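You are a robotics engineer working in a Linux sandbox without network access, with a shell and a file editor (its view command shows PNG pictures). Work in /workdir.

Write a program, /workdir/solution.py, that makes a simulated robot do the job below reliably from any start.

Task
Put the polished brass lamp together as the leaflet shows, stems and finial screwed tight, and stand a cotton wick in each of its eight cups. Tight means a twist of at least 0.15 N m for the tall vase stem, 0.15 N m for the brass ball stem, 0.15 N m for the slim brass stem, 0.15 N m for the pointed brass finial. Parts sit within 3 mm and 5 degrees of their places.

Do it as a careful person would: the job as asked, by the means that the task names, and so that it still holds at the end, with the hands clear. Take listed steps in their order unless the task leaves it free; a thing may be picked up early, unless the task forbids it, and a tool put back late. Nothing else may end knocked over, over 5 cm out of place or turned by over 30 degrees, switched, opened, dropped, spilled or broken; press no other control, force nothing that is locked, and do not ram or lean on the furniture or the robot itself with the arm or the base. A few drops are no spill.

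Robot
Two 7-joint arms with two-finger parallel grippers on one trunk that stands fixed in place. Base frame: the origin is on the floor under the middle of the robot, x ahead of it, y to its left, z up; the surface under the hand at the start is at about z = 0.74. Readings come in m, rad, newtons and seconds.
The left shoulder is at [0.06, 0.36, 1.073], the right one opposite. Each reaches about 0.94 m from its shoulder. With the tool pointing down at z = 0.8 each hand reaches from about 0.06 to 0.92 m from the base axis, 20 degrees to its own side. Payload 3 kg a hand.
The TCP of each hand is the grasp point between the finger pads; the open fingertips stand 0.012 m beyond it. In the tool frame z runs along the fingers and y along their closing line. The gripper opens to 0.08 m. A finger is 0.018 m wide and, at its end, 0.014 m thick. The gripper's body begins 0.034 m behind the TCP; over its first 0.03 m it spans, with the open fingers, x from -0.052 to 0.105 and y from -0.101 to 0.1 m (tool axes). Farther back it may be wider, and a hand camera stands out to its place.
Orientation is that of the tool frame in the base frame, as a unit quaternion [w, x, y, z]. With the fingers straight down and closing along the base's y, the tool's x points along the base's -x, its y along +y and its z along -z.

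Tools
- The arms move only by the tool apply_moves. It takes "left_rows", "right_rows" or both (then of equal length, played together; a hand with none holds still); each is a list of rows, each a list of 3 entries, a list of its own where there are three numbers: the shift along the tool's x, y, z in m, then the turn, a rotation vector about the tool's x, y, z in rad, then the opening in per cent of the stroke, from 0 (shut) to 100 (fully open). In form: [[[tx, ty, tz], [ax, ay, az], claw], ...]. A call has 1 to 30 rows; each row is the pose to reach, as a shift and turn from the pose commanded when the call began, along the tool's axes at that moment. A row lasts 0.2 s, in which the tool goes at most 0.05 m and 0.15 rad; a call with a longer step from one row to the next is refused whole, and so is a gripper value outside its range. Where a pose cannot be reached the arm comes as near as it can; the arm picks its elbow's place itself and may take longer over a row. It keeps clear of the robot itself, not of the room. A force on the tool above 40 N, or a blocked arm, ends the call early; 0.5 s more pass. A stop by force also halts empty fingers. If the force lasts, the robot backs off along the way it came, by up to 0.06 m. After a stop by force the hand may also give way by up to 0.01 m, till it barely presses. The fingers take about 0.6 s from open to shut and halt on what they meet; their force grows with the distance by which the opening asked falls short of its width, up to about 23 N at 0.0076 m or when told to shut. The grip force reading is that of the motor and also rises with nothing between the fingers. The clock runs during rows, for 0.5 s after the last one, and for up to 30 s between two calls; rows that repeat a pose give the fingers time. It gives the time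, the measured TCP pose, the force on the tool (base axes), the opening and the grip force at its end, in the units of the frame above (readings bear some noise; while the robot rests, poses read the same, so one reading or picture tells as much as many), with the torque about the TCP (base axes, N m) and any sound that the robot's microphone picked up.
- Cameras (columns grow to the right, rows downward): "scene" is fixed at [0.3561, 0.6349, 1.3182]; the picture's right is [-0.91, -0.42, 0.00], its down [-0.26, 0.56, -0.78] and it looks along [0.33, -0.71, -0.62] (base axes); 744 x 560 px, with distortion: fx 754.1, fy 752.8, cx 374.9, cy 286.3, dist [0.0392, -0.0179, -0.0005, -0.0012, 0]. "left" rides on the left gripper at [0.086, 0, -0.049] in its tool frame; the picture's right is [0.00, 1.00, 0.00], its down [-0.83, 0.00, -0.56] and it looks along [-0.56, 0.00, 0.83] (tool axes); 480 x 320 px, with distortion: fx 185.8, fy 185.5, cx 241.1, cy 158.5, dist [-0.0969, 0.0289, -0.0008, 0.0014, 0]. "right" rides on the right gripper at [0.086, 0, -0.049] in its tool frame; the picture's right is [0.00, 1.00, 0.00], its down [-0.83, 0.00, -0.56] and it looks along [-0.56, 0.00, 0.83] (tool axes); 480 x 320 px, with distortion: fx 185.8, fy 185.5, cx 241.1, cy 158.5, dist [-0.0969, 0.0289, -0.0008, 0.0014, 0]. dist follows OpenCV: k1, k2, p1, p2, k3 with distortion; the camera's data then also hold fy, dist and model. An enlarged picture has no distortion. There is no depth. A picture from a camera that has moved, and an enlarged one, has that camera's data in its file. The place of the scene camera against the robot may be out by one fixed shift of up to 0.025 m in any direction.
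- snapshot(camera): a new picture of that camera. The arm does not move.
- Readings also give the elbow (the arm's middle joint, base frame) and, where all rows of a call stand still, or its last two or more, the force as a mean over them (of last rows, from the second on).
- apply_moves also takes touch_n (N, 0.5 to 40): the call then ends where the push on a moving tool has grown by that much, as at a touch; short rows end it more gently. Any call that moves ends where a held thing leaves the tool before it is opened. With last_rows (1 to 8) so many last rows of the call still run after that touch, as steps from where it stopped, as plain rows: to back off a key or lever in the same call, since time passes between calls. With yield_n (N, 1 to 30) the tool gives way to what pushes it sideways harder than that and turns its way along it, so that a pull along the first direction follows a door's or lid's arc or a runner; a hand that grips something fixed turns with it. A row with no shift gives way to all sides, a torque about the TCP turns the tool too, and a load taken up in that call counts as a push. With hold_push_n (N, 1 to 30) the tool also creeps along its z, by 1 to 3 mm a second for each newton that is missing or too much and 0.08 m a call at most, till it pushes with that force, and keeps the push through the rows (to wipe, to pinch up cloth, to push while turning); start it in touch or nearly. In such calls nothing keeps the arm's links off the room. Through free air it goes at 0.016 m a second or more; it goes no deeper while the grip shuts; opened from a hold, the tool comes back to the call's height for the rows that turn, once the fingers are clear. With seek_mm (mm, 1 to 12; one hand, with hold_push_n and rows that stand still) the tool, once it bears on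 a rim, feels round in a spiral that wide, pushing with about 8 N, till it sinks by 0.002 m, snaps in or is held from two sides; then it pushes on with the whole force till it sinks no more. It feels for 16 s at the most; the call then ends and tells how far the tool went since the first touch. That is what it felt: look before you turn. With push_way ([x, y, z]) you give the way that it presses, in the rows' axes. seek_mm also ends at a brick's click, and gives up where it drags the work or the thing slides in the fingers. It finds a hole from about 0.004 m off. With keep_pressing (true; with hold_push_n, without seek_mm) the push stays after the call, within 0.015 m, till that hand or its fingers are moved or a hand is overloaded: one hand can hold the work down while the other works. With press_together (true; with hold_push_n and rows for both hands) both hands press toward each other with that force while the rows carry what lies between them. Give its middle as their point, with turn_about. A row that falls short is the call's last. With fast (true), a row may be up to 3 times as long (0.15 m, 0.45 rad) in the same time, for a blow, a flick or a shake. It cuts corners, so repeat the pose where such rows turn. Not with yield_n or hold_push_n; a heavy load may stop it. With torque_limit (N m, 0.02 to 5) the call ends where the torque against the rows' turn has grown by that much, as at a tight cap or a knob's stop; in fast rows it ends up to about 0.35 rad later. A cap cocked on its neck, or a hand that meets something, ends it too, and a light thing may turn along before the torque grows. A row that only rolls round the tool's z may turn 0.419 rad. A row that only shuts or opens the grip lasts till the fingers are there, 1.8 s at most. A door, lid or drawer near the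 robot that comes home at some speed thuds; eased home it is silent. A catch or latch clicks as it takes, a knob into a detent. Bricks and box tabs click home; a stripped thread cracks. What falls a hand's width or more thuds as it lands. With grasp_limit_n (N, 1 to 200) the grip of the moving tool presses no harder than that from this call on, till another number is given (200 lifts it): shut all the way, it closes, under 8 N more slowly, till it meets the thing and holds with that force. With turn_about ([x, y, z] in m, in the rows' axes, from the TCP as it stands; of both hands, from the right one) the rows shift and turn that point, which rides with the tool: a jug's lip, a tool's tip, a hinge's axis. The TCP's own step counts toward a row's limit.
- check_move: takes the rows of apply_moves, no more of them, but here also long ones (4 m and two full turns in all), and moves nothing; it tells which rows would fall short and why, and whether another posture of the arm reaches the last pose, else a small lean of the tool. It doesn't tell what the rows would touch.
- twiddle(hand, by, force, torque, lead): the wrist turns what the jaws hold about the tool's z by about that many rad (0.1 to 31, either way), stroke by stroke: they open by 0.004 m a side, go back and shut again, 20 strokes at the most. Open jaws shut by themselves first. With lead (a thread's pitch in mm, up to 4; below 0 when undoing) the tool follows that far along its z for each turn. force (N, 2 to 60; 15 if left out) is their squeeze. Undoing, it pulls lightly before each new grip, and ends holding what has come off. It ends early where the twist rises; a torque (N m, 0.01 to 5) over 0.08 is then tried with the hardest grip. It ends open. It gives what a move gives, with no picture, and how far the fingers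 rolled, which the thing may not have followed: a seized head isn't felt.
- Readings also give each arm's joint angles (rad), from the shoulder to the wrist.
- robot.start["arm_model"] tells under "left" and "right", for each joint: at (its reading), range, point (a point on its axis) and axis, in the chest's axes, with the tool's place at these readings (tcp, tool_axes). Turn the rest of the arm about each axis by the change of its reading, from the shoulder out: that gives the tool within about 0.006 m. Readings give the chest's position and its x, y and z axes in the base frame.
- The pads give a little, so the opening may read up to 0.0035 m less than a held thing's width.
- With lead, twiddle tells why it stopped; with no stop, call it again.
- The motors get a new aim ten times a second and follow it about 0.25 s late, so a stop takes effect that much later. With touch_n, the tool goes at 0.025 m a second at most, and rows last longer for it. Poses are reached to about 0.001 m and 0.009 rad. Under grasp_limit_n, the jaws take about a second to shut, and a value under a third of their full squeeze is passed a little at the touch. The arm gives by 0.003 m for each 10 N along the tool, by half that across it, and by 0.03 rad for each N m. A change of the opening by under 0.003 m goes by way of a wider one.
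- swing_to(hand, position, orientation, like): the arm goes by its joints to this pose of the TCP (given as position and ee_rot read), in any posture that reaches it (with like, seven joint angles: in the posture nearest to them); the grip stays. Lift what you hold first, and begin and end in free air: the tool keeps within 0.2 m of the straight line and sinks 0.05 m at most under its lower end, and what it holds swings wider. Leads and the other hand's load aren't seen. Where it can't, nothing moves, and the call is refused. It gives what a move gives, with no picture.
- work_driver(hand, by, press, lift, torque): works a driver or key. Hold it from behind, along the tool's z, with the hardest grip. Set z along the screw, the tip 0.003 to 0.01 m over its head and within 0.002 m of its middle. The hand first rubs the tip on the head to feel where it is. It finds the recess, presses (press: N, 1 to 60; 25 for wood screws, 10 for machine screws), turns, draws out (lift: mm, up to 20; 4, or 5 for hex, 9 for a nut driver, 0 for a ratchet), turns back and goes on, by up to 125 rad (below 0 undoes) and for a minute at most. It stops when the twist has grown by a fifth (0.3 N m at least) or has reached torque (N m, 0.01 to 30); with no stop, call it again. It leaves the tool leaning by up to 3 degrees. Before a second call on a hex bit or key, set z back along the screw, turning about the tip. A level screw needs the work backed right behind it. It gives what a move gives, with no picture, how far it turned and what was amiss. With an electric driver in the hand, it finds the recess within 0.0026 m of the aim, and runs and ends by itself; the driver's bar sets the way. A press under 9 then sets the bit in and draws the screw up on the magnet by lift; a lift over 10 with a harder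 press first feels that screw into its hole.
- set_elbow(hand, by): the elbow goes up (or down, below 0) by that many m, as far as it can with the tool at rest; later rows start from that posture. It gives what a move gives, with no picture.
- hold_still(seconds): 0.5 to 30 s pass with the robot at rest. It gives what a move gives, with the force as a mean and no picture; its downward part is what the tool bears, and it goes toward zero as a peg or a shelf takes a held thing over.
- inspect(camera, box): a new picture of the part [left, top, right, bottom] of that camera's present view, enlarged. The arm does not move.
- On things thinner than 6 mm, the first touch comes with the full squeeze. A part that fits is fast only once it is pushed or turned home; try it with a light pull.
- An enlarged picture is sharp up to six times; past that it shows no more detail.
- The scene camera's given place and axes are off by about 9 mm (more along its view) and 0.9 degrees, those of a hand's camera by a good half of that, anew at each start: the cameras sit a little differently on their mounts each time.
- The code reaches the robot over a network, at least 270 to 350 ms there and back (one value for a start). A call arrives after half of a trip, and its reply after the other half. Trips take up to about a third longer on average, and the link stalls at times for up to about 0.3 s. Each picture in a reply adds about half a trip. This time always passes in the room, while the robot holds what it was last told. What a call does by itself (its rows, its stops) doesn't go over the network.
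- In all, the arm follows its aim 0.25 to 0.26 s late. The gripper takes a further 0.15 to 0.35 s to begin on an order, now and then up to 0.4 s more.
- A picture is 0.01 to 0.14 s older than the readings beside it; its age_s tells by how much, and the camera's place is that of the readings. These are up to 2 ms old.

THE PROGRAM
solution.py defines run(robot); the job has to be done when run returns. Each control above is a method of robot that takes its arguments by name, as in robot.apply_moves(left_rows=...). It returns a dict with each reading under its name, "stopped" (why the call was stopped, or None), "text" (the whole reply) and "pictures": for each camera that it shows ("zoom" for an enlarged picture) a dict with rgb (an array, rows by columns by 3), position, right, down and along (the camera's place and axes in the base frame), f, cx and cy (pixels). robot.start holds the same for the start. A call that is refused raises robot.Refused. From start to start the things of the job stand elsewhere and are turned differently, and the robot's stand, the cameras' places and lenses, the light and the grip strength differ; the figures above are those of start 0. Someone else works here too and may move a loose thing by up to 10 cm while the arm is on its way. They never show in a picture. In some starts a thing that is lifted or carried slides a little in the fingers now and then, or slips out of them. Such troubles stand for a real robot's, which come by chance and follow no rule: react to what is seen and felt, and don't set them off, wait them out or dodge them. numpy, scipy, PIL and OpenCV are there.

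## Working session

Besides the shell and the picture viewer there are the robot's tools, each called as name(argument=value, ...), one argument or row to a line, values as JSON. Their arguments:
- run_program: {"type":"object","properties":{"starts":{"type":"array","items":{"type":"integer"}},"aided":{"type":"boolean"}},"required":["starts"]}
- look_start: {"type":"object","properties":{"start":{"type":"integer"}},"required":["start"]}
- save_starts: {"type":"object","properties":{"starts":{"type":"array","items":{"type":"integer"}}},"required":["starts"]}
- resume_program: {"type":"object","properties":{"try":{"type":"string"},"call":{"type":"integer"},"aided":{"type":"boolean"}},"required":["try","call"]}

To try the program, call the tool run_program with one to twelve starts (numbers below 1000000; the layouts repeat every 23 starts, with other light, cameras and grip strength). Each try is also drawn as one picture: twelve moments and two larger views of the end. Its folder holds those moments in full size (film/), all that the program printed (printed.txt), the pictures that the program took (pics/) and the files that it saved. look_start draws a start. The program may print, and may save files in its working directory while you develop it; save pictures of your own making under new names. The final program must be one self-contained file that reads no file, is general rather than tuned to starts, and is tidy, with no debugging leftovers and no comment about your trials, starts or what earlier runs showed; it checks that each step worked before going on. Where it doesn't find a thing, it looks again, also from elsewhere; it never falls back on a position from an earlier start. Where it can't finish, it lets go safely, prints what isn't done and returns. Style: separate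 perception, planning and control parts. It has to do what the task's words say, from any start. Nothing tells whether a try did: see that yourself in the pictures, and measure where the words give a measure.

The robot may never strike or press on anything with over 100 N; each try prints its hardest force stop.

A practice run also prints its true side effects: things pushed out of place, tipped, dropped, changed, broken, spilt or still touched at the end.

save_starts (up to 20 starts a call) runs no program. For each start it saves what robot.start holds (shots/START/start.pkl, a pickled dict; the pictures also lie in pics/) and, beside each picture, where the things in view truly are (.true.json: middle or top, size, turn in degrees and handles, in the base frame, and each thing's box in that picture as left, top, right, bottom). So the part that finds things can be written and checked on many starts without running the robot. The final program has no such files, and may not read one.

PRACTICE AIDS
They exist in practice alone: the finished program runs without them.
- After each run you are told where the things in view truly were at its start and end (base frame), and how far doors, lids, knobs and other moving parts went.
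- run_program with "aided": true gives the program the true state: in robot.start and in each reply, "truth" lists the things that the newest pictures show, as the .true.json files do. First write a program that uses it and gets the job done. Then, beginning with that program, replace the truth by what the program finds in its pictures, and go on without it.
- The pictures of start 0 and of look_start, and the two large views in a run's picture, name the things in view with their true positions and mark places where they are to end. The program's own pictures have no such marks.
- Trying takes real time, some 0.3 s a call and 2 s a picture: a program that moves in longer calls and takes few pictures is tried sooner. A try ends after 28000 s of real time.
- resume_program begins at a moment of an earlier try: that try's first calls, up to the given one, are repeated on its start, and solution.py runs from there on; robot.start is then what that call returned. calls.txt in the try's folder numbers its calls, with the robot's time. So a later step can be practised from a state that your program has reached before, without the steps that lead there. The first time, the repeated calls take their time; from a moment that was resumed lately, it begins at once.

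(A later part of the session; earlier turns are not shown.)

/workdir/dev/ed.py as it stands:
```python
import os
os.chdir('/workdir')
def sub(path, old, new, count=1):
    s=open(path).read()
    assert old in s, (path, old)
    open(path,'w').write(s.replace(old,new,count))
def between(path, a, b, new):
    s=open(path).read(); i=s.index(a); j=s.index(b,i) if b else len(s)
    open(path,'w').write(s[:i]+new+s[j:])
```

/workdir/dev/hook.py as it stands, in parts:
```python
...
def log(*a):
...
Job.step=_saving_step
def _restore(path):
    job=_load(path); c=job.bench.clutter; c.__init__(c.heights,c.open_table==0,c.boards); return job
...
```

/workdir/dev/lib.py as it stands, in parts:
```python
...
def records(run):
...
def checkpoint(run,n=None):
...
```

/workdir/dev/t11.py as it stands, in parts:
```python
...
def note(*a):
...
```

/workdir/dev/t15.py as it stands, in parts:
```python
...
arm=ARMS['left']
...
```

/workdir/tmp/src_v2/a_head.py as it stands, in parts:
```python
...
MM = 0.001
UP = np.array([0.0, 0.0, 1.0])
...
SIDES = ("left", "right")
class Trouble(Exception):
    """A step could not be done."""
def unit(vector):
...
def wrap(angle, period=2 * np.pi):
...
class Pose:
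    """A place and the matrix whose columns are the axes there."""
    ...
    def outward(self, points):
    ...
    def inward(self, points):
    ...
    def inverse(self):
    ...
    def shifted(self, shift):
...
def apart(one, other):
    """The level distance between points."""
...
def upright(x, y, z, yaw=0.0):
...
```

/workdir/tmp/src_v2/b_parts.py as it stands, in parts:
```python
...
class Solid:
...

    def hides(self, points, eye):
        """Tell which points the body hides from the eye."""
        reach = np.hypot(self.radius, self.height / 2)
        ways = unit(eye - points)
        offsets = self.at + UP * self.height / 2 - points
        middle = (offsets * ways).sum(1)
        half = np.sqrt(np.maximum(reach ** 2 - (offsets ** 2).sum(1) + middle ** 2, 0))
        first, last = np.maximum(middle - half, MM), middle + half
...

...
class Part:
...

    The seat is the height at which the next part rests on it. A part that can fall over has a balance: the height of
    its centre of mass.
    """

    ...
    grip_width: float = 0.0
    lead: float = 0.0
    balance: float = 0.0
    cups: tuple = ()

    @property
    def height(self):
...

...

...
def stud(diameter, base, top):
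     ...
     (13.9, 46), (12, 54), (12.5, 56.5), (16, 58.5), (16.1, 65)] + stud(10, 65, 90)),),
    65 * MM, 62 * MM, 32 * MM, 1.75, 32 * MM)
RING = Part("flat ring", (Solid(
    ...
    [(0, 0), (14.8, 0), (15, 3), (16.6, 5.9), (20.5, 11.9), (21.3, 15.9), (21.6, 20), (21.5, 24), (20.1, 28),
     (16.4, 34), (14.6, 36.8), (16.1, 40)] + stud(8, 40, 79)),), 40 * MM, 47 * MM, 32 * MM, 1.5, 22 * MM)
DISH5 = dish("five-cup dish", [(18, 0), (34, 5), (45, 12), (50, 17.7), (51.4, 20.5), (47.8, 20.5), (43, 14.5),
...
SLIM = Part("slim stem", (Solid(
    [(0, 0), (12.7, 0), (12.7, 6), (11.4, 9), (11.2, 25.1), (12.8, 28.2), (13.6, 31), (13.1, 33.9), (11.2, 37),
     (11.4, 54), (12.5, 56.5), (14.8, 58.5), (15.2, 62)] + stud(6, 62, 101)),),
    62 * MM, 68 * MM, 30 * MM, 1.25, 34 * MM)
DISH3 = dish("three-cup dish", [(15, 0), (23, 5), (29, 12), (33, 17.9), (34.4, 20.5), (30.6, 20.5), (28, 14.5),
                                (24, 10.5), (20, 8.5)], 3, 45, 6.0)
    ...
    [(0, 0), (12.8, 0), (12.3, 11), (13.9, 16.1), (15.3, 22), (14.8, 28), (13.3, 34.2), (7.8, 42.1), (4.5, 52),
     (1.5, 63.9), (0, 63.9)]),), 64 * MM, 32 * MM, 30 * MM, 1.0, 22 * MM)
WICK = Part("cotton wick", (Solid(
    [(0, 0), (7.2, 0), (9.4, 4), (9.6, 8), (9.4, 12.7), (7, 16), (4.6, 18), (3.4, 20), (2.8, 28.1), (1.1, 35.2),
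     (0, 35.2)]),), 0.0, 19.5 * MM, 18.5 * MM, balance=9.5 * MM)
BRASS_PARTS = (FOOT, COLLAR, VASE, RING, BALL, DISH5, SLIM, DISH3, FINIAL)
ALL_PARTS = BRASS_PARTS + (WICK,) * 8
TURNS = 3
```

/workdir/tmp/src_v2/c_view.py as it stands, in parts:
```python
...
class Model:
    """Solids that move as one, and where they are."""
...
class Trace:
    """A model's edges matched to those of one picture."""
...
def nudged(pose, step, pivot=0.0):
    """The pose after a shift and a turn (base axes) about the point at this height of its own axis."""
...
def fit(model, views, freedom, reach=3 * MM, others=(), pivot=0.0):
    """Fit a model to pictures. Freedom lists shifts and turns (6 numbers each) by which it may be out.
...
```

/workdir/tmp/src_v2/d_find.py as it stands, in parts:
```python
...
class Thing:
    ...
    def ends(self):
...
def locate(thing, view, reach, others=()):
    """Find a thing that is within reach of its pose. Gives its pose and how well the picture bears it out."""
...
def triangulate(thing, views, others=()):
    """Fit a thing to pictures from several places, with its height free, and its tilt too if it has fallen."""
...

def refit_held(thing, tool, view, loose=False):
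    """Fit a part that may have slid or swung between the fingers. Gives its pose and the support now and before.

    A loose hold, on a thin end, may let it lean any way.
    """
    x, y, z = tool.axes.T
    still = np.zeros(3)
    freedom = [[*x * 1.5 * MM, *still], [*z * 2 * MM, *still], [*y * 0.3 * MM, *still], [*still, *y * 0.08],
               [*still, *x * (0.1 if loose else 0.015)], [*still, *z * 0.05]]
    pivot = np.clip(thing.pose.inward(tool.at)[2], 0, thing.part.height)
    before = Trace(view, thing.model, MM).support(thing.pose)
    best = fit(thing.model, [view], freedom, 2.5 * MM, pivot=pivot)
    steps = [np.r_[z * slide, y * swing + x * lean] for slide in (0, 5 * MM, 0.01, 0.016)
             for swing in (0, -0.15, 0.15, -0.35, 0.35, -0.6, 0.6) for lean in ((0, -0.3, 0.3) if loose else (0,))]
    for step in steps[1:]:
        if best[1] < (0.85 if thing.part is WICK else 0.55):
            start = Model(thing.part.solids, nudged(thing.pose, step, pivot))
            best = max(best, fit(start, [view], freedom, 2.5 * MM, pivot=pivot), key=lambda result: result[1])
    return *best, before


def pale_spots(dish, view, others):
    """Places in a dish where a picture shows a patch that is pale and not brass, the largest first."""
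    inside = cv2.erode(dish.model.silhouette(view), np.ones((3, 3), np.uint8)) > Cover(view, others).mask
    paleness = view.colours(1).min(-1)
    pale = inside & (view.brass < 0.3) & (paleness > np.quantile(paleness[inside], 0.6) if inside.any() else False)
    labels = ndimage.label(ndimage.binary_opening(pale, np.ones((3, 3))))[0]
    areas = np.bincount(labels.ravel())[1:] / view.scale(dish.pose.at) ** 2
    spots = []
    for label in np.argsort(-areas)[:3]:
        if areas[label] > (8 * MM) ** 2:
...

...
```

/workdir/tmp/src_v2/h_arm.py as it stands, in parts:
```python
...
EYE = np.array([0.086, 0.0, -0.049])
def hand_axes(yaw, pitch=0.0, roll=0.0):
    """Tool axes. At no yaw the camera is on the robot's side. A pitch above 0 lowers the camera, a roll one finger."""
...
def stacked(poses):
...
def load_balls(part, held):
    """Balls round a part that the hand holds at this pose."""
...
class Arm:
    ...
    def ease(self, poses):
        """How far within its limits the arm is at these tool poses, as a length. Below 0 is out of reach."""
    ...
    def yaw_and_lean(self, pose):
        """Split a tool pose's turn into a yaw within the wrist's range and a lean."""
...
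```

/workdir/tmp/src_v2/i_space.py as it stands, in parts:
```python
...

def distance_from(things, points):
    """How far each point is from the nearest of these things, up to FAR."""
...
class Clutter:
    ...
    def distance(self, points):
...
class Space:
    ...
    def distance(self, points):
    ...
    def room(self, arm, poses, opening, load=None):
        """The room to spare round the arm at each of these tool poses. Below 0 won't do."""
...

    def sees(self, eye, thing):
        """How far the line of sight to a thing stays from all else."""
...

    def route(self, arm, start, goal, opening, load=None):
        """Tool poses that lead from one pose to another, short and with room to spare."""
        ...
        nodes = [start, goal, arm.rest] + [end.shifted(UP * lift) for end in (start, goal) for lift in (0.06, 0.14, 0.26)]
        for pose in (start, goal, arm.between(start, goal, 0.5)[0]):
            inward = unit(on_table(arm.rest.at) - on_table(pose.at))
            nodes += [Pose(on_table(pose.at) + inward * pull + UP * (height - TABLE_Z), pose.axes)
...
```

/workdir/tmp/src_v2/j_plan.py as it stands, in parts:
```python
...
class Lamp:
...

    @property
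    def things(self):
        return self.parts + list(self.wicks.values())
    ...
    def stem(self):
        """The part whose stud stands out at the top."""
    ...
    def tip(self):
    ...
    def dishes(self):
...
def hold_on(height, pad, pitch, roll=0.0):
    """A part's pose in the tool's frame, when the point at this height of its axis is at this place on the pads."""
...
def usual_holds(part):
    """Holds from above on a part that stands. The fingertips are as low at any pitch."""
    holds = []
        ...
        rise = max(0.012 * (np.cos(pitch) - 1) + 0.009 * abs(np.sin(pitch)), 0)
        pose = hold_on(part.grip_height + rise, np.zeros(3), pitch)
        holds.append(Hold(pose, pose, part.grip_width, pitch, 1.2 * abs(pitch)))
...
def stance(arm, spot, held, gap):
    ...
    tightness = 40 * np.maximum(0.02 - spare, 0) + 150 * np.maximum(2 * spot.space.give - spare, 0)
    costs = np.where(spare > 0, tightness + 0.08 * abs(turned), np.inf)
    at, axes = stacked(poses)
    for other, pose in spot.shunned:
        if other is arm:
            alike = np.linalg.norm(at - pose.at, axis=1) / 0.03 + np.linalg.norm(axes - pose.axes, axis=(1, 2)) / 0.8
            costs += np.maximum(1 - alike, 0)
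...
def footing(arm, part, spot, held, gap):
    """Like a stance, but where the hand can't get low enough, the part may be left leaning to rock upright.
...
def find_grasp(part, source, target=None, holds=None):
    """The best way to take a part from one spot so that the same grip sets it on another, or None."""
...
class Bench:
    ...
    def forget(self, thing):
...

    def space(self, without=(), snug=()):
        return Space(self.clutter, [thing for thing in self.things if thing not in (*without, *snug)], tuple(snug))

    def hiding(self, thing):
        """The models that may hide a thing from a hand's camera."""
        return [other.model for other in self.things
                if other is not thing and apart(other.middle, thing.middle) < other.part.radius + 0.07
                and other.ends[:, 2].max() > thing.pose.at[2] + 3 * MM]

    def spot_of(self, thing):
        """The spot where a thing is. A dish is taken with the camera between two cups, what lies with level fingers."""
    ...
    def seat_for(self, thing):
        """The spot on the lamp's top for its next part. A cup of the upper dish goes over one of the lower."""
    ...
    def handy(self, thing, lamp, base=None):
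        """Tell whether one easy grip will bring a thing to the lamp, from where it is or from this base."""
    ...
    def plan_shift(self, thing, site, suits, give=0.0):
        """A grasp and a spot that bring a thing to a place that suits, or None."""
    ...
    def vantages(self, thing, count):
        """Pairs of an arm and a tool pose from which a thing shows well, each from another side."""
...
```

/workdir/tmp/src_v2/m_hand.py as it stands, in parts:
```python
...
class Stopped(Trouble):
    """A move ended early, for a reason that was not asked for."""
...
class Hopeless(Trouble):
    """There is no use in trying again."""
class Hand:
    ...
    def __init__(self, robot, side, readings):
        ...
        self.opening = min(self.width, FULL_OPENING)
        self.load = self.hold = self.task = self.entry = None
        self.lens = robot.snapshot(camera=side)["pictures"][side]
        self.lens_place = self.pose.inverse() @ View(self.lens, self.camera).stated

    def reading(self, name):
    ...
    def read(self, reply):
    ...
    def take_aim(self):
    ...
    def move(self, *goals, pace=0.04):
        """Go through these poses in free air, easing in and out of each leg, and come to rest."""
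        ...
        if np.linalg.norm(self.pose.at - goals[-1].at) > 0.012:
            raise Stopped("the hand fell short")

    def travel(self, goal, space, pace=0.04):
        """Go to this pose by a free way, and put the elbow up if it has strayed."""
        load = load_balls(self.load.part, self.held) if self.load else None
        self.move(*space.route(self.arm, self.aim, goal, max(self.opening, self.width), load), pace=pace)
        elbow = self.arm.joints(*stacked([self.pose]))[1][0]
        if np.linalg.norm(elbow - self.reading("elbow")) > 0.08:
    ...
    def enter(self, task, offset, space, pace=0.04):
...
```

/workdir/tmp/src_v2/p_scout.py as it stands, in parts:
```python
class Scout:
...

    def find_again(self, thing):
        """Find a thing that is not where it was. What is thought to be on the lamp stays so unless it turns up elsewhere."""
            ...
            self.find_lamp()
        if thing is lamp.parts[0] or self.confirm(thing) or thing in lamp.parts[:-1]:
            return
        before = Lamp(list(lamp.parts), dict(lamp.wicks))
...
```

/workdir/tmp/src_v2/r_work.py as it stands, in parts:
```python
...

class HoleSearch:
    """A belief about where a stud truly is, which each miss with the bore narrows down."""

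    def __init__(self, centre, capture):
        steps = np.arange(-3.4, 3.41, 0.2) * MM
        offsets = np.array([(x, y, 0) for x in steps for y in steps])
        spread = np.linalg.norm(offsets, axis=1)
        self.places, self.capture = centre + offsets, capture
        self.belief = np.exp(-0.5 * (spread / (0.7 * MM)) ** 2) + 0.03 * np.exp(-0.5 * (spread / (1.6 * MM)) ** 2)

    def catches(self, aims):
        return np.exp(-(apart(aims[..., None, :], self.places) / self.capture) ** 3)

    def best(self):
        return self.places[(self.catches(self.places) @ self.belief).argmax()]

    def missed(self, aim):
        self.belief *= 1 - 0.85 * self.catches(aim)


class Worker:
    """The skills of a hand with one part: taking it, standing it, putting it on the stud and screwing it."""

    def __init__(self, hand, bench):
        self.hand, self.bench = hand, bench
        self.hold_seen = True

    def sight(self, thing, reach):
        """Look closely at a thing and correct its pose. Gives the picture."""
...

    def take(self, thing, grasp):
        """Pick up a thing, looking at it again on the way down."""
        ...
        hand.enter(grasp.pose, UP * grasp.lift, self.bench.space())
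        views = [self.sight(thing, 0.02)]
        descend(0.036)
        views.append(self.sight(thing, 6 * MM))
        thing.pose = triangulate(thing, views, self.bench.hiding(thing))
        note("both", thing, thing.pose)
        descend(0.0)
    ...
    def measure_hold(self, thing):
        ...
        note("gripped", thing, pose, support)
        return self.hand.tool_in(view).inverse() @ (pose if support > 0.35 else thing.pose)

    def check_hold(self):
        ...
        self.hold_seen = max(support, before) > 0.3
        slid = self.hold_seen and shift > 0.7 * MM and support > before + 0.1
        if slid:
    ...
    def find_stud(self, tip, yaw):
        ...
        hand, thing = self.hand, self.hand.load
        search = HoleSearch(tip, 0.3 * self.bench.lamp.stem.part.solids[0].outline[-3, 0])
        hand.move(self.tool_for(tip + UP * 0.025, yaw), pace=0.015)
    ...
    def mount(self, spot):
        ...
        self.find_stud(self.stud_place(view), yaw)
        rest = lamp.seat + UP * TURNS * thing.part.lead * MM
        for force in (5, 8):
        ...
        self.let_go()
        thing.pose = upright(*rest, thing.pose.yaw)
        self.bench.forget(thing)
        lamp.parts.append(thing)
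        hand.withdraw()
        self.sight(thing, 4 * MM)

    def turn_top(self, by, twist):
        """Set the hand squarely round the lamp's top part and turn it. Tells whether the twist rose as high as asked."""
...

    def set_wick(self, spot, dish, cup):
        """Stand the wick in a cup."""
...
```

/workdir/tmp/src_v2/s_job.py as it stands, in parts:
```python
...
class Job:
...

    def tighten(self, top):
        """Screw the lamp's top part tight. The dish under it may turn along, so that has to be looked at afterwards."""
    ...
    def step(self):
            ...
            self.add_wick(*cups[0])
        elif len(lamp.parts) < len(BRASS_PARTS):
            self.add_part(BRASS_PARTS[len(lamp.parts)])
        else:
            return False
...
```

```bash
cd /workdir; cat > tmp/e1.py <<'E'
exec(open('/workdir/dev/ed.py').read())
# 1 turns
p='src/b_parts.py'
sub(p,'''    The seat is the height at which the next part rests on it. A part that can fall over has a balance: the height of
    its centre of mass.
''','''    The seat is the height at which the next part rests on it. A part that can fall over has a balance: the height of
    its centre of mass. A part that is screwed on has a lead, in mm, and needs so many turns.
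''')
sub(p,'''    lead: float = 0.0
    balance: float = 0.0
''','''    balance: float = 0.0
    lead: float = 0.0
    turns: int = 0
''')
sub(p,'32 * MM, 1.75, 32 * MM)','32 * MM, 32 * MM, 1.75, 3)')
sub(p,'32 * MM, 1.5, 22 * MM)','32 * MM, 22 * MM, 1.5, 3)')
sub(p,'30 * MM, 1.25, 34 * MM)','30 * MM, 34 * MM, 1.25, 3)')
sub(p,'30 * MM, 1.0, 22 * MM)','30 * MM, 22 * MM, 1.0, 6)')
sub(p,'balance=9.5 * MM)','9.5 * MM)')
sub(p,'TURNS = 3\n','')

# 3 refit
between('src/d_find.py','def refit_held','def pale_spots','''def refit_held(thing, tool, view, loose=False):
    """Fit a part that may have slid down between the fingers. Gives its pose and the support now and before.

    A brass part may also have swung a little, and a loose hold, on a wick's thin end, may let it lean any way.
    """
    x, y, _ = tool.axes.T
    down, still = unit(y * y[2] - UP), np.zeros(3)
    pivot = np.clip(thing.pose.inward(tool.at)[2], 0, thing.part.height)
    good = 0.8 if thing.part is WICK else 0.5

    def search(turns, freedom):
        best = thing.pose, 0.0
        for rotation, slide in itertools.product(turns, (0, 4 * MM, 8 * MM, 0.014)):
            if best[1] < good:
                start = Model(thing.part.solids, nudged(thing.pose, np.r_[down * slide, rotation], pivot))
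                best = max(best, fit(start, [view], freedom, 2.5 * MM, pivot=pivot), key=lambda result: result[1])
        return best

    sliding = [[*down * 2 * MM, *still], [*y * 0.3 * MM, *still]]
    pose, support = search([still], sliding)
    if support < good and (loose or thing.part is not WICK):
        swings, leans = ((0, -0.2, 0.2, -0.45, 0.45), (0, -0.3, 0.3)) if loose else ((0, -0.12, 0.12), (0,))
        swinging = [[*np.cross(y, down) * MM, *still], [*still, *y * 0.08], [*still, *x * (0.1 if loose else 0.01)]]
        swung = search([y * swing + x * lean for swing in swings for lean in leans], sliding + swinging)
        if swung[1] > max(support + 0.1, 0.75 if loose else 0.6):
            pose, support = swung
    return pose, support, Trace(view, thing.model, MM).support(thing.pose)


''')

# 7 board
between('src/f_stereo.py','    def hides(self, points, eye):','    def distance','''    def hides(self, points, eye):
        points, eye = self.pose.inward(points), self.pose.inward(eye)
        share = abs(points[..., 2:]) / (abs(points[..., 2:]) + abs(eye[2]) + 1e-9)
        crossing = points + (eye - points) * share
        return (points[..., 2] * eye[2] < 0) & (abs(crossing[..., 0]) < self.width / 2) & (crossing[..., 1] < self.length)

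''')
p='src/i_space.py'
between(p,'    def sees(','    def route','''    def sight_room(self, eyes, point):
        """How far the lines of sight from these eyes to a point stay from all that is in the way."""
        return self.distance(np.linspace(point + unit(eyes - point) * 0.015, eyes, 40)).min(0)

    def sees(self, eye, thing):
        others = [other for other in self.things if other is not thing]
        return float(replace(self, things=others).sight_room(eye, thing.middle))

''')
p='src/j_plan.py'
sub(p,'''    costs = np.where(spare > 0, tightness + 0.08 * abs(turned), np.inf)
    at, axes = stacked(poses)
''','''    costs = np.where(spare > 0, tightness + 0.08 * abs(turned), np.inf)
    at, axes = stacked(poses)
    sight_room = spot.space.sight_room(at + axes @ EYE + UP * 0.036, spot.pose.at + UP * 0.018) - spot.space.give
    costs += 20 * np.clip(0.008 - sight_room, 0, 0.016)
''')
between(p,'    def hiding(self','    def spot_of','''    def hiding(self, thing):
        """What may hide a thing from a hand's camera."""
        return [other.model for other in self.things
                if other is not thing and apart(other.middle, thing.middle) < other.part.radius + 0.07
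                and other.ends[:, 2].max() > thing.pose.at[2] + 3 * MM] + list(self.clutter.boards)

''')
sub(p,'''    @property
    def turns_left(self):''','''    def perch(self, part):
        """Where the next part comes to rest when it is let down over the stud: on the seat, or on its thread."""
        return self.seat + UP * part.turns * part.lead * MM

    @property
    def twist(self):
        """By how much a cup of the upper dish misses being over one of the lower."""
        return wrap(self.dishes[-1].pose.yaw - self.dishes[0].pose.yaw, 2 * np.pi / 15)

    @property
    def turns_left(self):''')

p='src/r_work.py'
between(p,'class HoleSearch','class Worker','''class HoleSearch:
    """A belief about where a stud's tip truly is. A bore's mouth is a cone, so the nearer a miss, the deeper it ends."""

    MOUTH, CATCH = 2.6 * MM, 0.75 * MM

    def __init__(self, tip):
        steps = np.linspace(-4, 4, 41) * MM
        offsets = np.array([(x, y, 0) for x in steps for y in steps])
        spread = np.linalg.norm(offsets, axis=1) / MM
        self.places, self.heights = tip + offsets, tip[2] + steps
        self.belief = np.outer(np.exp(-0.5 * (spread / 0.7) ** 2) + 0.05 * np.exp(-0.5 * (spread / 1.7) ** 2),
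                               np.exp(-0.5 * (steps / MM - 0.3) ** 2))

    def catches(self, aims):
        return np.exp(-(apart(aims[..., None, :], self.places) / self.CATCH) ** 3)

    def best(self):
        return self.places[(self.catches(self.places) @ self.belief.sum(1)).argmax()]

    def missed(self, base):
        """Take in where the part's base was stopped."""
        sinks = np.maximum(self.MOUTH - apart(self.places, base), 0)
        errors = base[2] + sinks[:, None] - self.heights
        self.belief *= (1 - 0.85 * self.catches(base))[:, None] * (np.exp(-0.5 * (errors / (0.3 * MM)) ** 2) + 0.05)
        self.belief /= self.belief.sum()


''')
sub(p,'''    def take(self, thing, grasp):''','''    def glimpse(self, thing, reach):
        """Like a sight, but it may come to nothing where something is in the way. Gives the pictures that show it."""
        try:
            return [self.sight(thing, reach)]
        except Lost:
            if self.bench.space().sees(self.hand.preview().pose.at, thing) > 6 * MM:
                raise
            return []

    def take(self, thing, grasp):''')
sub(p,'''        views = [self.sight(thing, 0.02)]
        descend(0.036)
        views.append(self.sight(thing, 6 * MM))
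        thing.pose = triangulate(thing, views, self.bench.hiding(thing))
''','''        views = self.glimpse(thing, 0.02)
        descend(0.036)
        views += self.glimpse(thing, 6 * MM if views else 0.012)
        if len(views) == 2:
            thing.pose = triangulate(thing, views, self.bench.hiding(thing))
''')
sub(p,'''        return self.hand.tool_in(view).inverse() @ (pose if support > 0.35 else thing.pose)
''','''        tool = self.hand.tool_in(view)
        if support < (0.6 if thing.part is WICK else 0.35):
            pose = thing.pose.shifted(-tool.axes[:, 1] * tool.inward(thing.middle)[1] * (1, 1, 0))
        return tool.inverse() @ pose
''')
sub(p,'shift > 0.7 * MM and','shift > MM and')
sub(p,'HoleSearch(tip, 0.3 * self.bench.lamp.stem.part.solids[0].outline[-3, 0])','HoleSearch(tip)')
sub(p,'rest = lamp.seat + UP * TURNS * thing.part.lead * MM','rest = lamp.perch(thing.part)')
between(p,'    def turn_top','    def set_wick','''    def turn_top(self, by, twist, squeeze=60):
        """Set the hand squarely round the lamp's top part and turn it. Tells whether the twist rose as high as asked."""
        hand, lamp = self.hand, self.bench.lamp
        top = lamp.parts[-1]
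        axes = hand_axes(hand.arm.yaw_and_lean(hand.aim)[0])
        hand.feel(Pose(top.pose.outward(UP * top.part.grip_height), axes), 6, 2.5 * MM)
        rolled, risen = hand.twiddle(by=by, force=squeeze, torque=twist, lead=float(np.copysign(top.part.lead, by)))
        turns = np.clip(np.copysign(rolled, by) / (2 * np.pi), lamp.turns_left - top.part.turns, lamp.turns_left)
        top.pose = top.pose.shifted(-UP * turns * top.part.lead * MM)
        return risen

    def screw(self, grasp):
        """Run the lamp's top part down its thread and tighten it as far as the fingers can."""
        hand, lamp = self.hand, self.bench.lamp
        top = lamp.parts[-1]
        hand.opening = grasp.hold.gap
        hand.enter(grasp.pose, UP * grasp.lift, self.bench.space())
        seated = False
        while lamp.turns_left > 1.5 and not seated:
            seated = self.turn_top(min(2 * np.pi * (lamp.turns_left - 0.75), 17), SEATED, 15)
        seated = seated or any(self.turn_top(9, SEATED) for _ in range(2))
        if lamp.turns_left > 1:
            self.turn_top(2 * np.pi * (lamp.turns_left - top.part.turns) - 1, 1.0)
            hand.grip(grasp.hold.gap)
            raise Trouble(f"the {top.part.name} went askew on its thread")
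        top.pose = top.pose.shifted(-UP * lamp.turns_left * top.part.lead * MM)
        if any(self.turn_top(1, twist) for twist in TWISTS if twist > SEATED or not seated) or seated:
            lamp.tight.add(top.part)
        note("screwed", top, seated, top.part in lamp.tight)
        hand.grip(grasp.hold.gap)
        hand.withdraw()
        self.sight(top, 4 * MM)

''')
E
python tmp/e1.py; python dev/t14.py; cat dev/m1.py | head -120
```

```text
cotton wick 123 kept mean [ 0.33 -0.04 -0.11 -0.05] sd [1.03 0.69 0.61 0.7 ] | refit [ 0.31 -0.04  0.26 -0.05] [1.14 0.69 0.64 0.7 ] max [5.4 1.8 3.5 4.9] [0.83 0.92]
bell collar 16 kept mean [-0.36 -0.05  0.03  0.23] sd [0.62 0.62 0.3  0.09] | refit [-0.36 -0.07  0.1   0.23] [0.62 0.62 0.37 0.09] max [1.3 1.2 0.8 0.4] [0.96 0.97]
lamp foot 8 kept mean [-0.01 -0.17 -0.27  0.15] sd [1.19 0.58 0.26 0.3 ] | refit [-0.02 -0.16 -0.11  0.15] [1.19 0.6  0.36 0.3 ] max [2.6 1.1 0.7 0.6] [0.74 0.74]
tall vase stem 19 kept mean [-0.09 -0.21 -0.4  -0.18] sd [0.42 0.37 1.4  0.51] | refit [-0.09 -0.22  0.39 -0.18] [0.42 0.51 0.41 0.51] max [1.  1.1 0.9 1. ] [0.49 0.56]
flat ring 21 kept mean [ 0.57 -0.06 -0.21  0.09] sd [0.96 0.53 0.44 0.23] | refit [ 0.57 -0.02  0.08  0.09] [0.96 0.53 0.33 0.23] max [2.8 1.2 0.7 0.5] [0.77 0.75]
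ball stem 22 kept mean [ 0.33 -0.09 -0.09 -0.03] sd [1.14 0.83 0.21 0.41] | refit [ 0.33 -0.06  0.13 -0.03] [1.14 0.8  0.21 0.41] max [2.3 1.7 0.6 0.9] [0.74 0.76]
slim stem 18 kept mean [ 0.01 -0.35  0.02 -0.19] sd [0.71 0.42 0.45 0.43] | refit [ 0.02 -0.38  0.37 -0.19] [0.7  0.43 0.36 0.43] max [1.5 1.1 1.1 1. ] [0.6  0.66]
finial 82 kept mean [ 0.53 -0.08  0.03  0.06] sd [1.21 0.45 0.36 0.66] | refit [ 0.52 -0.07 -0.13  0.07] [1.2  0.44 0.36 0.56] max [2.6 1.2 1.  2.4] [0.77 0.8 ]
exec(open('/workdir/dev/lib.py').read())
b=pickle.load(open(f'/workdir/tmp/b{sys.argv[1]}.pkl','rb')); mode=sys.argv[2] if len(sys.argv)>2 else ''
os.makedirs(f'/workdir/tmp/mock{mode}',exist_ok=True); os.chdir(f'/workdir/tmp/mock{mode}')
exec(open('/workdir/dev/hook.py').read()); exec(open('/workdir/dev/mock.py').read())
M=Mock([Thing(t.part,t.pose) for t in b.loose+b.lamp.parts]); ROBOT=_Rec(M); Job.step=_step
done=set()
def dropper(s,k):
    if s.hold[k] and s.hold[k][0].pose.at[2]>.84:
        t=s.hold[k][0]
        if t.part in (VASE,BALL,SLIM,FINIAL,WICK,RING) and t.part not in done:
            done.add(t.part); s.hold[k]=None; s.w[k]=0
            spot=on_table(t.pose.at)+s.rng.normal(0,.012,3)*(1,1,0)
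            t.pose=t.part.lying(spot,s.rng.uniform(0,6.28),1.62) if t.part.balance else Pose(spot); log('MOCK: drop',t.part.name,t.pose.at)
            return 'the held thing left the tool'
def mover(s,k):
    for t in s.things:
        if not s.hold[k] and t.part in (FOOT,COLLAR,DISH5,WICK) and t.part not in done and t.pose.at[2]<.745 and np.linalg.norm(t.pose.at+UP*t.part.grip_height-s.pose(k).at)<.06:
            for _ in range(200):
                a=s.rng.uniform(0,6.28); p=t.pose.at+.09*np.array([np.cos(a),np.sin(a),0])
                if all(o is t or apart(o.pose.at,p)>o.part.radius+t.part.radius+.01 for o in s.things) and b.clutter.bare_within(p)>t.part.radius:
                    done.add(t.part); t.pose=upright(*p,t.pose.yaw+.3); log('MOCK: moved',t.part.name,p); break
M.events={'drop':[dropper],'move':[mover]}.get(mode,[])
job=Job(ROBOT); job.bench=job.scout.bench=b
for h in job.hands.values(): h.camera.margin=.0025
try: job.build()
except Hopeless as e: print('HOPELESS',e)
job.stand_clear(); print('done',M.t,ROBOT.n,job.undone())
```

```bash
cd /workdir; python - <<'E'
import re,glob,collections,numpy as np
D=collections.defaultdict(list);B=collections.defaultdict(list)
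for f in glob.glob('runs/016_*/log.txt'):
    part=None;first=False
    for l in open(f):
        if l.startswith('> PART'): part=l.split()[2].split('[')[0]; first=True
        v=[float(x) for x in re.findall(r'-?\d+\.?\d*(?:e-?\d+)?',l)]
        if l.startswith('> rest') and first: D[part].append(v[2]); first=False
        if l.startswith('> peck True'): B[part].append(v[2])
for k in D: print(k,'rest',np.quantile(D[k],[0,.1,.5,.9,1]).round(1),'blocked',np.sort(B[k]).round(1)[:14],len(B[k]))
E
```

```text
bell_collar rest [-31.5 -31.2 -30.9 -26.  -18.8] blocked [-5.2 -1.4] 2
tall_vase_stem rest [-6.7 -6.7 -6.1 -5.6 -5.6] blocked [-5.6 -2.9 -1.7 -1.3 -1.3 -1.2] 6
flat_ring rest [-25.5 -25.4 -24.7 -21.9 -17.9] blocked [-2.4 -2.3 -2.3 -2.2 -2.1 -2.1 -1.8 -1.8 -1.7 -1.7 -1.6 -1.6 -1.6 -1.4] 32
ball_stem rest [-7.5 -7.3 -6.4 -6.2 -6.2] blocked [-2.8 -2.3 -2.2 -2.1 -2.1 -2.  -2.  -1.9 -1.6 -1.4 -0.5  0.2] 12
five-cup_dish rest [-40.2 -39.9 -39.2 -36.7 -33. ] blocked [-2.8 -2.6 -1.6] 3
slim_stem rest [-9.  -9.  -8.1 -5.1 -3.7] blocked [-3.1 -2.8] 2
three-cup_dish rest [-40.  -39.8 -38.8 -37.5 -36.6] blocked [-3.7 -1.4 -1.4 -1.1] 4
finial rest [-6.3 -5.1 -4.5 -4.  -3.6] blocked [-5.2 -5.2 -5.1 -5.  -5.  -5.  -4.9 -4.9 -4.8 -4.7 -4.6 -4.6 -4.6 -4.5] 319
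```

```bash
cd /workdir; python - <<'E'
import re,glob,collections,numpy as np
out=[]
for f in glob.glob('runs/016_*/log.txt'):
    part=None;last=None
    for l in open(f):
        if l.startswith('> PART'): part=l.split()[2].split('[')[0]
        v=[float(x) for x in re.findall(r'-?\d+\.?\d*(?:e-?\d+)?',l)]
        if l.startswith('> peck') and part=='finial':
            if last is not None and last<-1.5: out.append((last,None))
            last=v[2]
        if l.startswith('> rest') and part=='finial' and last is not None: out.append((last,v[2])); last=None
print(sorted([a for a,b in out if b is None]))
print(sorted([(a,b) for a,b in out if b is not None])[-25:])
E
```

```text
[-2.46, -2.46, -2.33, -2.18, -2.16, -2.05, -2.04, -1.93, -1.91, -1.88, -1.85, -1.83, -1.77, -1.76, -1.76, -1.73, -1.69, -1.68, -1.67, -1.65, -1.64, -1.53]
[(-3.9, -3.9), (-3.88, -4.88), (-3.85, -3.85), (-3.83, -3.93), (-3.81, -3.82), (-3.8, -4.6), (-3.75, -4.65), (-3.74, -3.74), (-3.73, -5.23), (-3.64, -3.64), (-3.61, -5.21), (-3.61, -5.01), (-3.57, -4.37), (-3.51, -5.01), (-3.36, -4.26), (-3.31, -4.91), (-3.27, -4.67), (-3.26, -4.96), (-3.14, -4.34), (-3.12, -4.02), (-3.1, -4.4), (-3.0, -4.7), (-2.81, -4.51), (-2.81, -4.21), (-2.68, -4.78)]
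```

```bash
cd /workdir; grep -n "fell short" runs/016_start15/log.txt | head -3; n=$(grep -n "fell short" runs/016_start15/log.txt | head -1 | cut -d: -f1); sed -n "$((n-16)),$((n+12))p" runs/016_start15/log.txt | cut -c1-230; python - <<'E'
exec(open('/workdir/dev/lib.py').read())
for s in (19,14,7,18):
    R=records(f'016_start{s}')
    for side in SIDES:
        J=np.array([r[side+'_joint angles'] for n,k,r,t in R if isinstance(r,dict) and side+'_joint angles' in r])
        print(s,side,J.min(0).round(2),J.max(0).round(2))
E
```

```text
161:> TROUBLE Stopped the hand fell short
165:> TROUBLE Stopped the hand fell short
169:> TROUBLE Stopped the hand fell short
#135 290s set_e r n0 [0.5814, -0.1808, 0.8722] F [0.4, 0.6, 0.1] w 0.0181 8.0 {'hand': 'right', 'by': 0.012719656103824972} 
#136 inspect
> hold cotton_wick[ 580.2 -178.8  850.8] P[ 574.1 -175.1  854.7][  4.6  26.3 -49.2] 0.715 0.5327 0.008119 P[16.2  0.2 10.5][ -4.8  56.4 -11.3]
#137 296s apply r n16 [0.5848, -0.1725, 0.8713] F [-0.7, 0.8, -0.1] w 0.0181 8.0  
#138 inspect
> hold cotton_wick[ 579.4 -179.7  853.4] P[ 580.4 -179.   853.4][-14.2  21.7  39.3] 0.8009 0.8036 0.001229 P[15.2 -0.1 11.1][ -5.   55.9 -10.9]
#139 300s apply r n8 [0.5852, -0.1744, 0.8044] F [0.4, -0.1, -0.3] w 0.0181 7.4  
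#140 303s apply r n10 [0.5846, -0.1736, 0.767] F [-0.2, -0.9, -0.2] w 0.0181 7.7 {'touch_n': 4} 
#141 305s apply r n6 [0.5846, -0.1724, 0.7615] F [-0.4, 0.1, 0.1] w 0.0181 7.2 {'touch_n': 3.5} 
#142 306s apply r n1 [0.585, -0.1727, 0.7615] F [-1.3, 0.3, -0.6] w 0.0329 0.1  
#143 309s apply r n12 [0.5851, -0.1729, 0.8702] F [0.2, 0.6, 0.0] w 0.0329 0.0  
#144 inspect
> sight cotton_wick[ 580. -180.  740.] P[ 592.8 -166.6  740. ][ 0.   0.  39.6] 0.6647
== checkpoint 144 cpu 143
> SHIFT cotton_wick[533.2  28.8 744. ] left 0 0.0185 0.3457 [420. -50. 740.]
#145 314s apply r n15 [0.5158, -0.2655, 0.9488] F [-0.4, -1.3, 0.9] w 0.0329 0.0  ['right hand out of reach, approached as far as the arm can: row 5 (row 5: joint 6, 7 at its end (1 is at the sh']
> TROUBLE Stopped the hand fell short
== checkpoint 145 cpu 145
> SHIFT cotton_wick[533.2  28.8 744. ] left 0 0.0185 0.3457 [420. -50. 740.]
#146 316s apply r n11 [0.5091, -0.2729, 0.9525] F [-0.7, 0.2, 0.4] w 0.0329 0.0  ['right hand out of reach, approached as far as the arm can: row 1 (row 1: joint 6, 7 at its end (1 is at the sh']
> TROUBLE Stopped the hand fell short
== checkpoint 146 cpu 147
> SHIFT cotton_wick[533.2  28.8 744. ] left 0 0.0185 0.3457 [420. -50. 740.]
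#147 320s apply r n11 [0.5032, -0.2785, 0.9553] F [0.2, 0.9, 0.2] w 0.0329 0.0  ['right hand out of reach, approached as far as the arm can: row 1 (row 1: joint 6, 7 at its end (1 is at the sh']
> TROUBLE Stopped the hand fell short
== checkpoint 147 cpu 149
> SHIFT finial[ 669.6 -110.8  740. ] right 0 0.03 0.4844 [ 610. -220.  740.]
#148 325s apply r n11 [0.5078, -0.2732, 0.9513] F [0.2, 0.2, 0.0] w 0.0437 0.1  ['right hand out of reach, approached as far as the arm can: row 1 (row 1: joint 6, 7 at its end (1 is at the sh']
> TROUBLE Stopped the hand fell short
19 left [-1.15 -1.   -0.19  1.08 -0.83  0.12 -3.44] [0.65 1.09 0.9  2.73 0.6  1.54 1.8 ]
19 right [-0.15 -0.95 -0.73  0.96 -0.55  0.1  -3.22] [1.13 1.14 0.48 2.8  0.48 1.58 1.77]
14 left [-0.25 -0.87 -0.58  0.99 -0.52 -0.44 -3.26] [1.09 1.09 0.84 2.69 1.22 1.91 1.78]
14 right [-0.27 -0.77 -0.59  0.9  -0.9   0.   -3.32] [0.98 1.29 0.4  2.69 0.36 1.71 1.75]
7 left [-0.37 -0.75 -0.25  1.07 -0.5   0.09 -3.22] [0.69 1.14 0.65 2.7  0.35 1.54 1.8 ]
7 right [-0.21 -0.76 -0.58  1.07 -0.39  0.13 -3.25] [1.17 1.08 0.46 2.67 0.54 1.6  1.76]
18 left [-1.04 -0.93 -0.2   0.97 -0.62  0.15 -3.32] [0.44 1.18 0.98 2.69 0.52 1.53 1.8 ]
18 right [-0.47 -0.77 -0.39  1.09 -0.56  0.25 -3.23] [0.81 1.03 0.68 2.66 0.37 1.54 1.77]
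```

```bash
cd /workdir; cat > tmp/e2.py <<'E'
exec(open('/workdir/dev/ed.py').read())
p='src/r_work.py'
between(p,'        seated = False\n        while','        if lamp.turns_left > 1:','''        runs = [(15, 15)] * (top.part.turns // 3) + [(9, 60)] * 2
        seated = any(self.turn_top(by, SEATED, squeeze) for by, squeeze in runs)
''')
p='src/m_hand.py'
sub(p,'''        self.load = self.hold = self.task = self.entry = None
''','''        self.load = self.hold = self.task = self.entry = None
        self.usual_posture = self.reading("joint angles")
        self.cramped = False
''')
sub(p,'''            raise Stopped("the hand fell short")

    def travel(self, goal, space, pace=0.04):
        """Go to this pose by a free way, and put the elbow up if it has strayed."""
        load = load_balls(self.load.part, self.held) if self.load else None
        self.move(*space.route(self.arm, self.aim, goal, max(self.opening, self.width), load), pace=pace)
''','''            self.cramped = True
            raise Stopped("the hand fell short")

    def way_to(self, goal, space):
        load = load_balls(self.load.part, self.held) if self.load else None
        return space.route(self.arm, self.aim, goal, max(self.opening, self.width), load)

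    def unwind(self, space):
        """Take the hand up and aside as it is turned, and there swing the arm back into its usual posture."""
        clear = self.arm.rest.shifted(UP * 0.08)
        with suppress(Stopped):
            self.move(*self.way_to(Pose(clear.at, self.aim.axes), space))
        self.cramped = False
        if self.pose.at[2] > clear.at[2] - 0.06:
            x, y, z, w = Rotation.from_matrix(clear.axes).as_quat().tolist()
            self.read(self.robot.swing_to(hand=self.side, position=clear.at.tolist(), orientation=[w, x, y, z],
                                          like=list(self.usual_posture)))
            self.take_aim()

    def travel(self, goal, space, pace=0.04):
        """Go to this pose by a free way. A wrist that has flipped over and an elbow that has strayed are put right."""
        if self.cramped or (abs(self.reading("joint angles")[4]) > 1.7 and not self.load):
            self.unwind(space)
        self.move(*self.way_to(goal, space), pace=pace)
''')
p='src/p_scout.py'
sub(p,'''    def find_again(self, thing):''','''    def find_on_stud(self, thing):
        """See whether the lamp's next part has dropped onto the stud. If it has, it counts as put on."""
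        bench, lamp, before = self.bench, self.bench.lamp, thing.pose
        if thing.part is not lamp.next_part or apart(before.at, lamp.seat) > 0.06:
            return False
        thing.pose = upright(*lamp.perch(thing.part), before.yaw)
        sightings = [locate(thing, hand.zoom_on([thing], 0.01), 3 * MM, bench.hiding(thing))
                     for hand in self.visit(bench.vantages(thing, 2))]
        note("stud", *itertools.chain(*sightings))
        if sightings and all(support > 0.45 and apart(pose.at, lamp.seat) < 4 * MM for pose, support in sightings):
            bench.put_on(thing, sightings[-1][0].yaw)
            return True
        thing.pose = before
        return False

    def find_again(self, thing):''')
sub(p,'''        if thing is lamp.parts[0] or self.confirm(thing) or thing in lamp.parts[:-1]:
''','''        if thing is lamp.parts[0] or self.find_on_stud(thing) or self.confirm(thing) or thing in lamp.parts[:-1]:
''')
p='src/j_plan.py'
sub(p,'''    @property
    def stem(self):''','''    @property
    def next_part(self):
        return BRASS_PARTS[len(self.parts)] if len(self.parts) < len(BRASS_PARTS) else None

    @property
    def stem(self):''')
sub(p,'''    def space(self, without=(), snug=()):''','''    def put_on(self, thing, yaw):
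        """Note that a part has gone over the lamp's stud."""
        thing.pose = upright(*self.lamp.perch(thing.part), yaw)
        self.forget(thing)
        self.lamp.parts.append(thing)

    def space(self, without=(), snug=()):''')
p='src/r_work.py'
sub(p,'''        thing.pose = upright(*rest, thing.pose.yaw)
        self.bench.forget(thing)
        lamp.parts.append(thing)
''','''        self.bench.put_on(thing, thing.pose.yaw)
''')
p='src/s_job.py'
sub(p,'''        elif len(lamp.parts) < len(BRASS_PARTS):
            self.add_part(BRASS_PARTS[len(lamp.parts)])
''','''        elif top.part is DISH3 and abs(lamp.twist) > 0.055 and self.tries[DISH3] < 2:
            self.set_anew(top)
        elif lamp.next_part:
            self.add_part(lamp.next_part)
''')
sub(p,'''    def tighten(self, top):''','''    def set_anew(self, top):
        """Have the lamp's top part lifted off and put on again, if a hand can do that."""
        self.tries[top.part] += 1
        bench = self.bench
        bench.loose.append(bench.lamp.parts.pop())
        self.vetted.add(top)
        if find_grasp(top.part, bench.spot_of(top), bench.seat_for(top)) is None:
            bench.put_on(top, top.pose.yaw)

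    def tighten(self, top):''')
p='dev/hook.py'
sub(p,'''def _restore(path):''','''_recover=Job.recover; _SEEN=Counter()
def _counting(job,t):
    k=str(t)[:40]; _SEEN[k]+=1
    _recover(job,t)
    if _SEEN[k]>=(8 if 'wick' in k else 5): raise Hopeless('DEV: loop '+k)
Job.recover=_counting
def _restore(path):''')
E
python tmp/e2.py; python dev/t15.py 194
```

```text
[0.9333 0.3645 0.74  ]
board [0.8153 0.1073 0.74  ] [-0.864  -0.0078  0.5035] 0.43716372726323394
board [ 0.775  -0.4772  0.74  ] [-0.8653 -0.0038  0.5013] 0.4374481476442771
0 []
0.005 []
0.01 [0.0, 0.2, -0.2, 0.4, -0.4, 0.55, -0.6, 0.7, -0.75, 0.85, -0.9]
   -0.9 4.19 [0.9333 0.3645 0.8105] -220.0 ease [0.0004 0.0057] room [-0.0062  0.0025]
0.016 [0.0, 0.2, -0.2, 0.4, -0.4, 0.55, -0.6, 0.7, -0.75, 0.85, -0.9]
   -0.9 5.99 [0.9333 0.3645 0.8105] -220.0 ease [0.0004 0.0057] room [-0.0062  0.0025]
```

View /workdir/tmp/sheet.png

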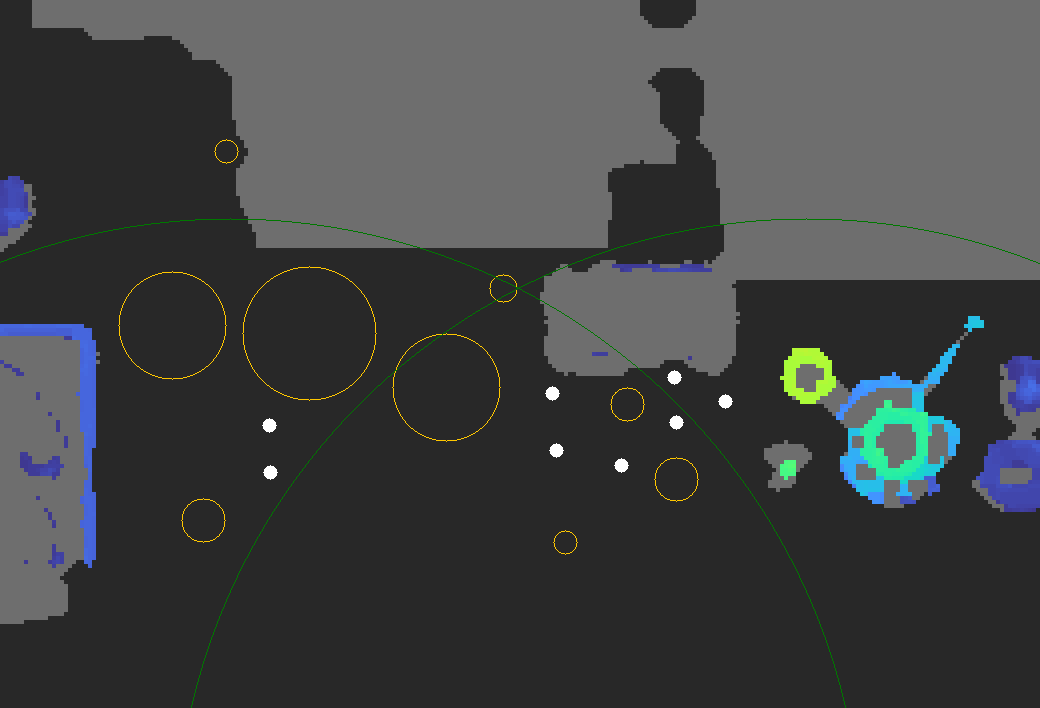

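```bash
cd /workdir; cat > tmp/e3.py <<'E'
exec(open('/workdir/dev/ed.py').read())
p='src/j_plan.py'
between(p,'    """Holds from above on a part that stands.','        pose = hold_on(part.grip_height','''    """Holds on a part that stands. From above, the fingertips are as low at any pitch. Flat holds reach farther."""
    holds = []
    for pitch in (0.0, 0.2, -0.2, 0.4, -0.4, 0.55, -0.6, 0.7, -0.75, 0.85, -0.9, -1.05, -1.2, -1.35):
        rise = 0.012 * (np.cos(pitch) - 1) + 0.009 * abs(np.sin(pitch)) if abs(pitch) < 1 else -3 * MM
''')
p='src/i_space.py'
sub(p,'''        for pose in (start, goal, arm.between(start, goal, 0.5)[0]):
''','''        nodes += [end.shifted(UP * lift - end.axes[:, 2] * back) for end in (start, goal) if end.axes[2, 2] > -0.95
                  for back in (0.07, 0.16) for lift in (0.0, 0.1)]
        for pose in (start, goal, arm.between(start, goal, 0.5)[0]):
''')
E
python tmp/e3.py; cat > dev/t16.py <<'E'
exec(open('/workdir/dev/lib.py').read())
import time
job=checkpoint('016_start18',194); b=job.bench
th=next(t for t in b.loose if t.part is SLIM)
for give in (0,.005,.01):
    t=time.time(); plan=b.plan_shift(th,job.site,lambda p:b.handy(th,job.planned_lamp,p),give); print(give,time.time()-t,plan and (plan[0].hold.pitch,plan[0].cost,plan[1].pose.at))
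    if plan:
        g=plan[0]; e=g.pose.shifted(UP*g.lift); print('ease',g.arm.ease([g.pose,e]),'room',b.space(snug=[th]).room(g.arm,[g.pose,e],g.hold.gap),np.degrees(g.arm.yaw_and_lean(e)[0]))
        try: print([(p.at,np.degrees(g.arm.yaw_and_lean(p)[0]).round()) for p in b.space().route(g.arm,g.arm.rest,e,g.hold.gap)])
        except NoWay as x: print(x)
        try: print([(p.at,np.degrees(g.arm.yaw_and_lean(p)[0]).round()) for p in b.space([th]).route(g.arm,e,footing(g.arm,SLIM,plan[1],g.hold.after,g.hold.gap)[1].shifted(UP*.11),g.hold.gap,load_balls(SLIM,g.hold.after))])
        except NoWay as x: print(x)
E
python dev/t16.py; python dev/t15.py 194
```

```text
0 0.7767026424407959 None
0.005 1.3033924102783203 (-1.05, np.float64(4.220318877022199), array([0.62, 0.36, 0.74]))
ease [0.0021 0.0214] room [-0.0048  0.0024] -219.99997564725
[(array([0.7153, 0.3942, 1.06  ]), np.float64(-220.0)), (array([0.9333, 0.3645, 1.055 ]), np.float64(-220.0)), (array([0.9333, 0.3645, 0.915 ]), np.float64(-220.0))]
[(array([0.9333, 0.3645, 1.055 ]), np.float64(-220.0)), (array([0.7153, 0.3942, 1.06  ]), np.float64(-220.0)), (array([0.38, 0.44, 1.1 ]), np.float64(0.0)), (array([0.62 , 0.36 , 0.915]), np.float64(30.0))]
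0.01 1.178131103515625 (-1.05, np.float64(5.377336887450183), array([0.62, 0.36, 0.74]))
ease [0.0021 0.0214] room [-0.0048  0.0024] -219.99997564725
[(array([0.7153, 0.3942, 1.06  ]), np.float64(-220.0)), (array([0.9333, 0.3645, 1.055 ]), np.float64(-220.0)), (array([0.9333, 0.3645, 0.915 ]), np.float64(-220.0))]
[(array([0.9333, 0.3645, 1.055 ]), np.float64(-220.0)), (array([0.7153, 0.3942, 1.06  ]), np.float64(-220.0)), (array([0.38, 0.44, 1.1 ]), np.float64(0.0)), (array([0.62 , 0.36 , 0.915]), np.float64(30.0))]
[0.9333 0.3645 0.74  ]
board [0.8153 0.1073 0.74  ] [-0.864  -0.0078  0.5035] 0.43716372726323394
board [ 0.775  -0.4772  0.74  ] [-0.8653 -0.0038  0.5013] 0.4374481476442771
0 []
0.005 [0.0, 0.2, -0.2, 0.4, -0.4, 0.55, -0.6, 0.7, -0.75, 0.85, -0.9, -1.05, -1.2, -1.35]
   -1.05 2.71 [0.9333 0.3645 0.805 ] -220.0 ease [0.0021 0.0214] room [-0.0048  0.0024]
   -1.2 2.71 [0.9333 0.3645 0.805 ] -220.0 ease [0.0028 0.0241] room [-0.0047  0.0024]
0.01 [0.0, 0.2, -0.2, 0.4, -0.4, 0.55, -0.6, 0.7, -0.75, 0.85, -0.9, -1.05, -1.2, -1.35]
   -0.9 4.19 [0.9333 0.3645 0.8105] -220.0 ease [0.0004 0.0057] room [-0.0062  0.0025]
   -1.05 3.87 [0.9333 0.3645 0.805 ] -220.0 ease [0.0021 0.0214] room [-0.0048  0.0024]
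   -1.2 3.73 [0.9333 0.3645 0.805 ] -220.0 ease [0.0028 0.0241] room [-0.0047  0.0024]
0.016 [0.0, 0.2, -0.2, 0.4, -0.4, 0.55, -0.6, 0.7, -0.75, 0.85, -0.9, -1.05, -1.2, -1.35]
   -0.9 5.99 [0.9333 0.3645 0.8105] -220.0 ease [0.0004 0.0057] room [-0.0062  0.0025]
   -1.05 5.67 [0.9333 0.3645 0.805 ] -220.0 ease [0.0021 0.0214] room [-0.0048  0.0024]
   -1.2 5.53 [0.9333 0.3645 0.805 ] -220.0 ease [0.0028 0.0241] room [-0.0047  0.0024]
```

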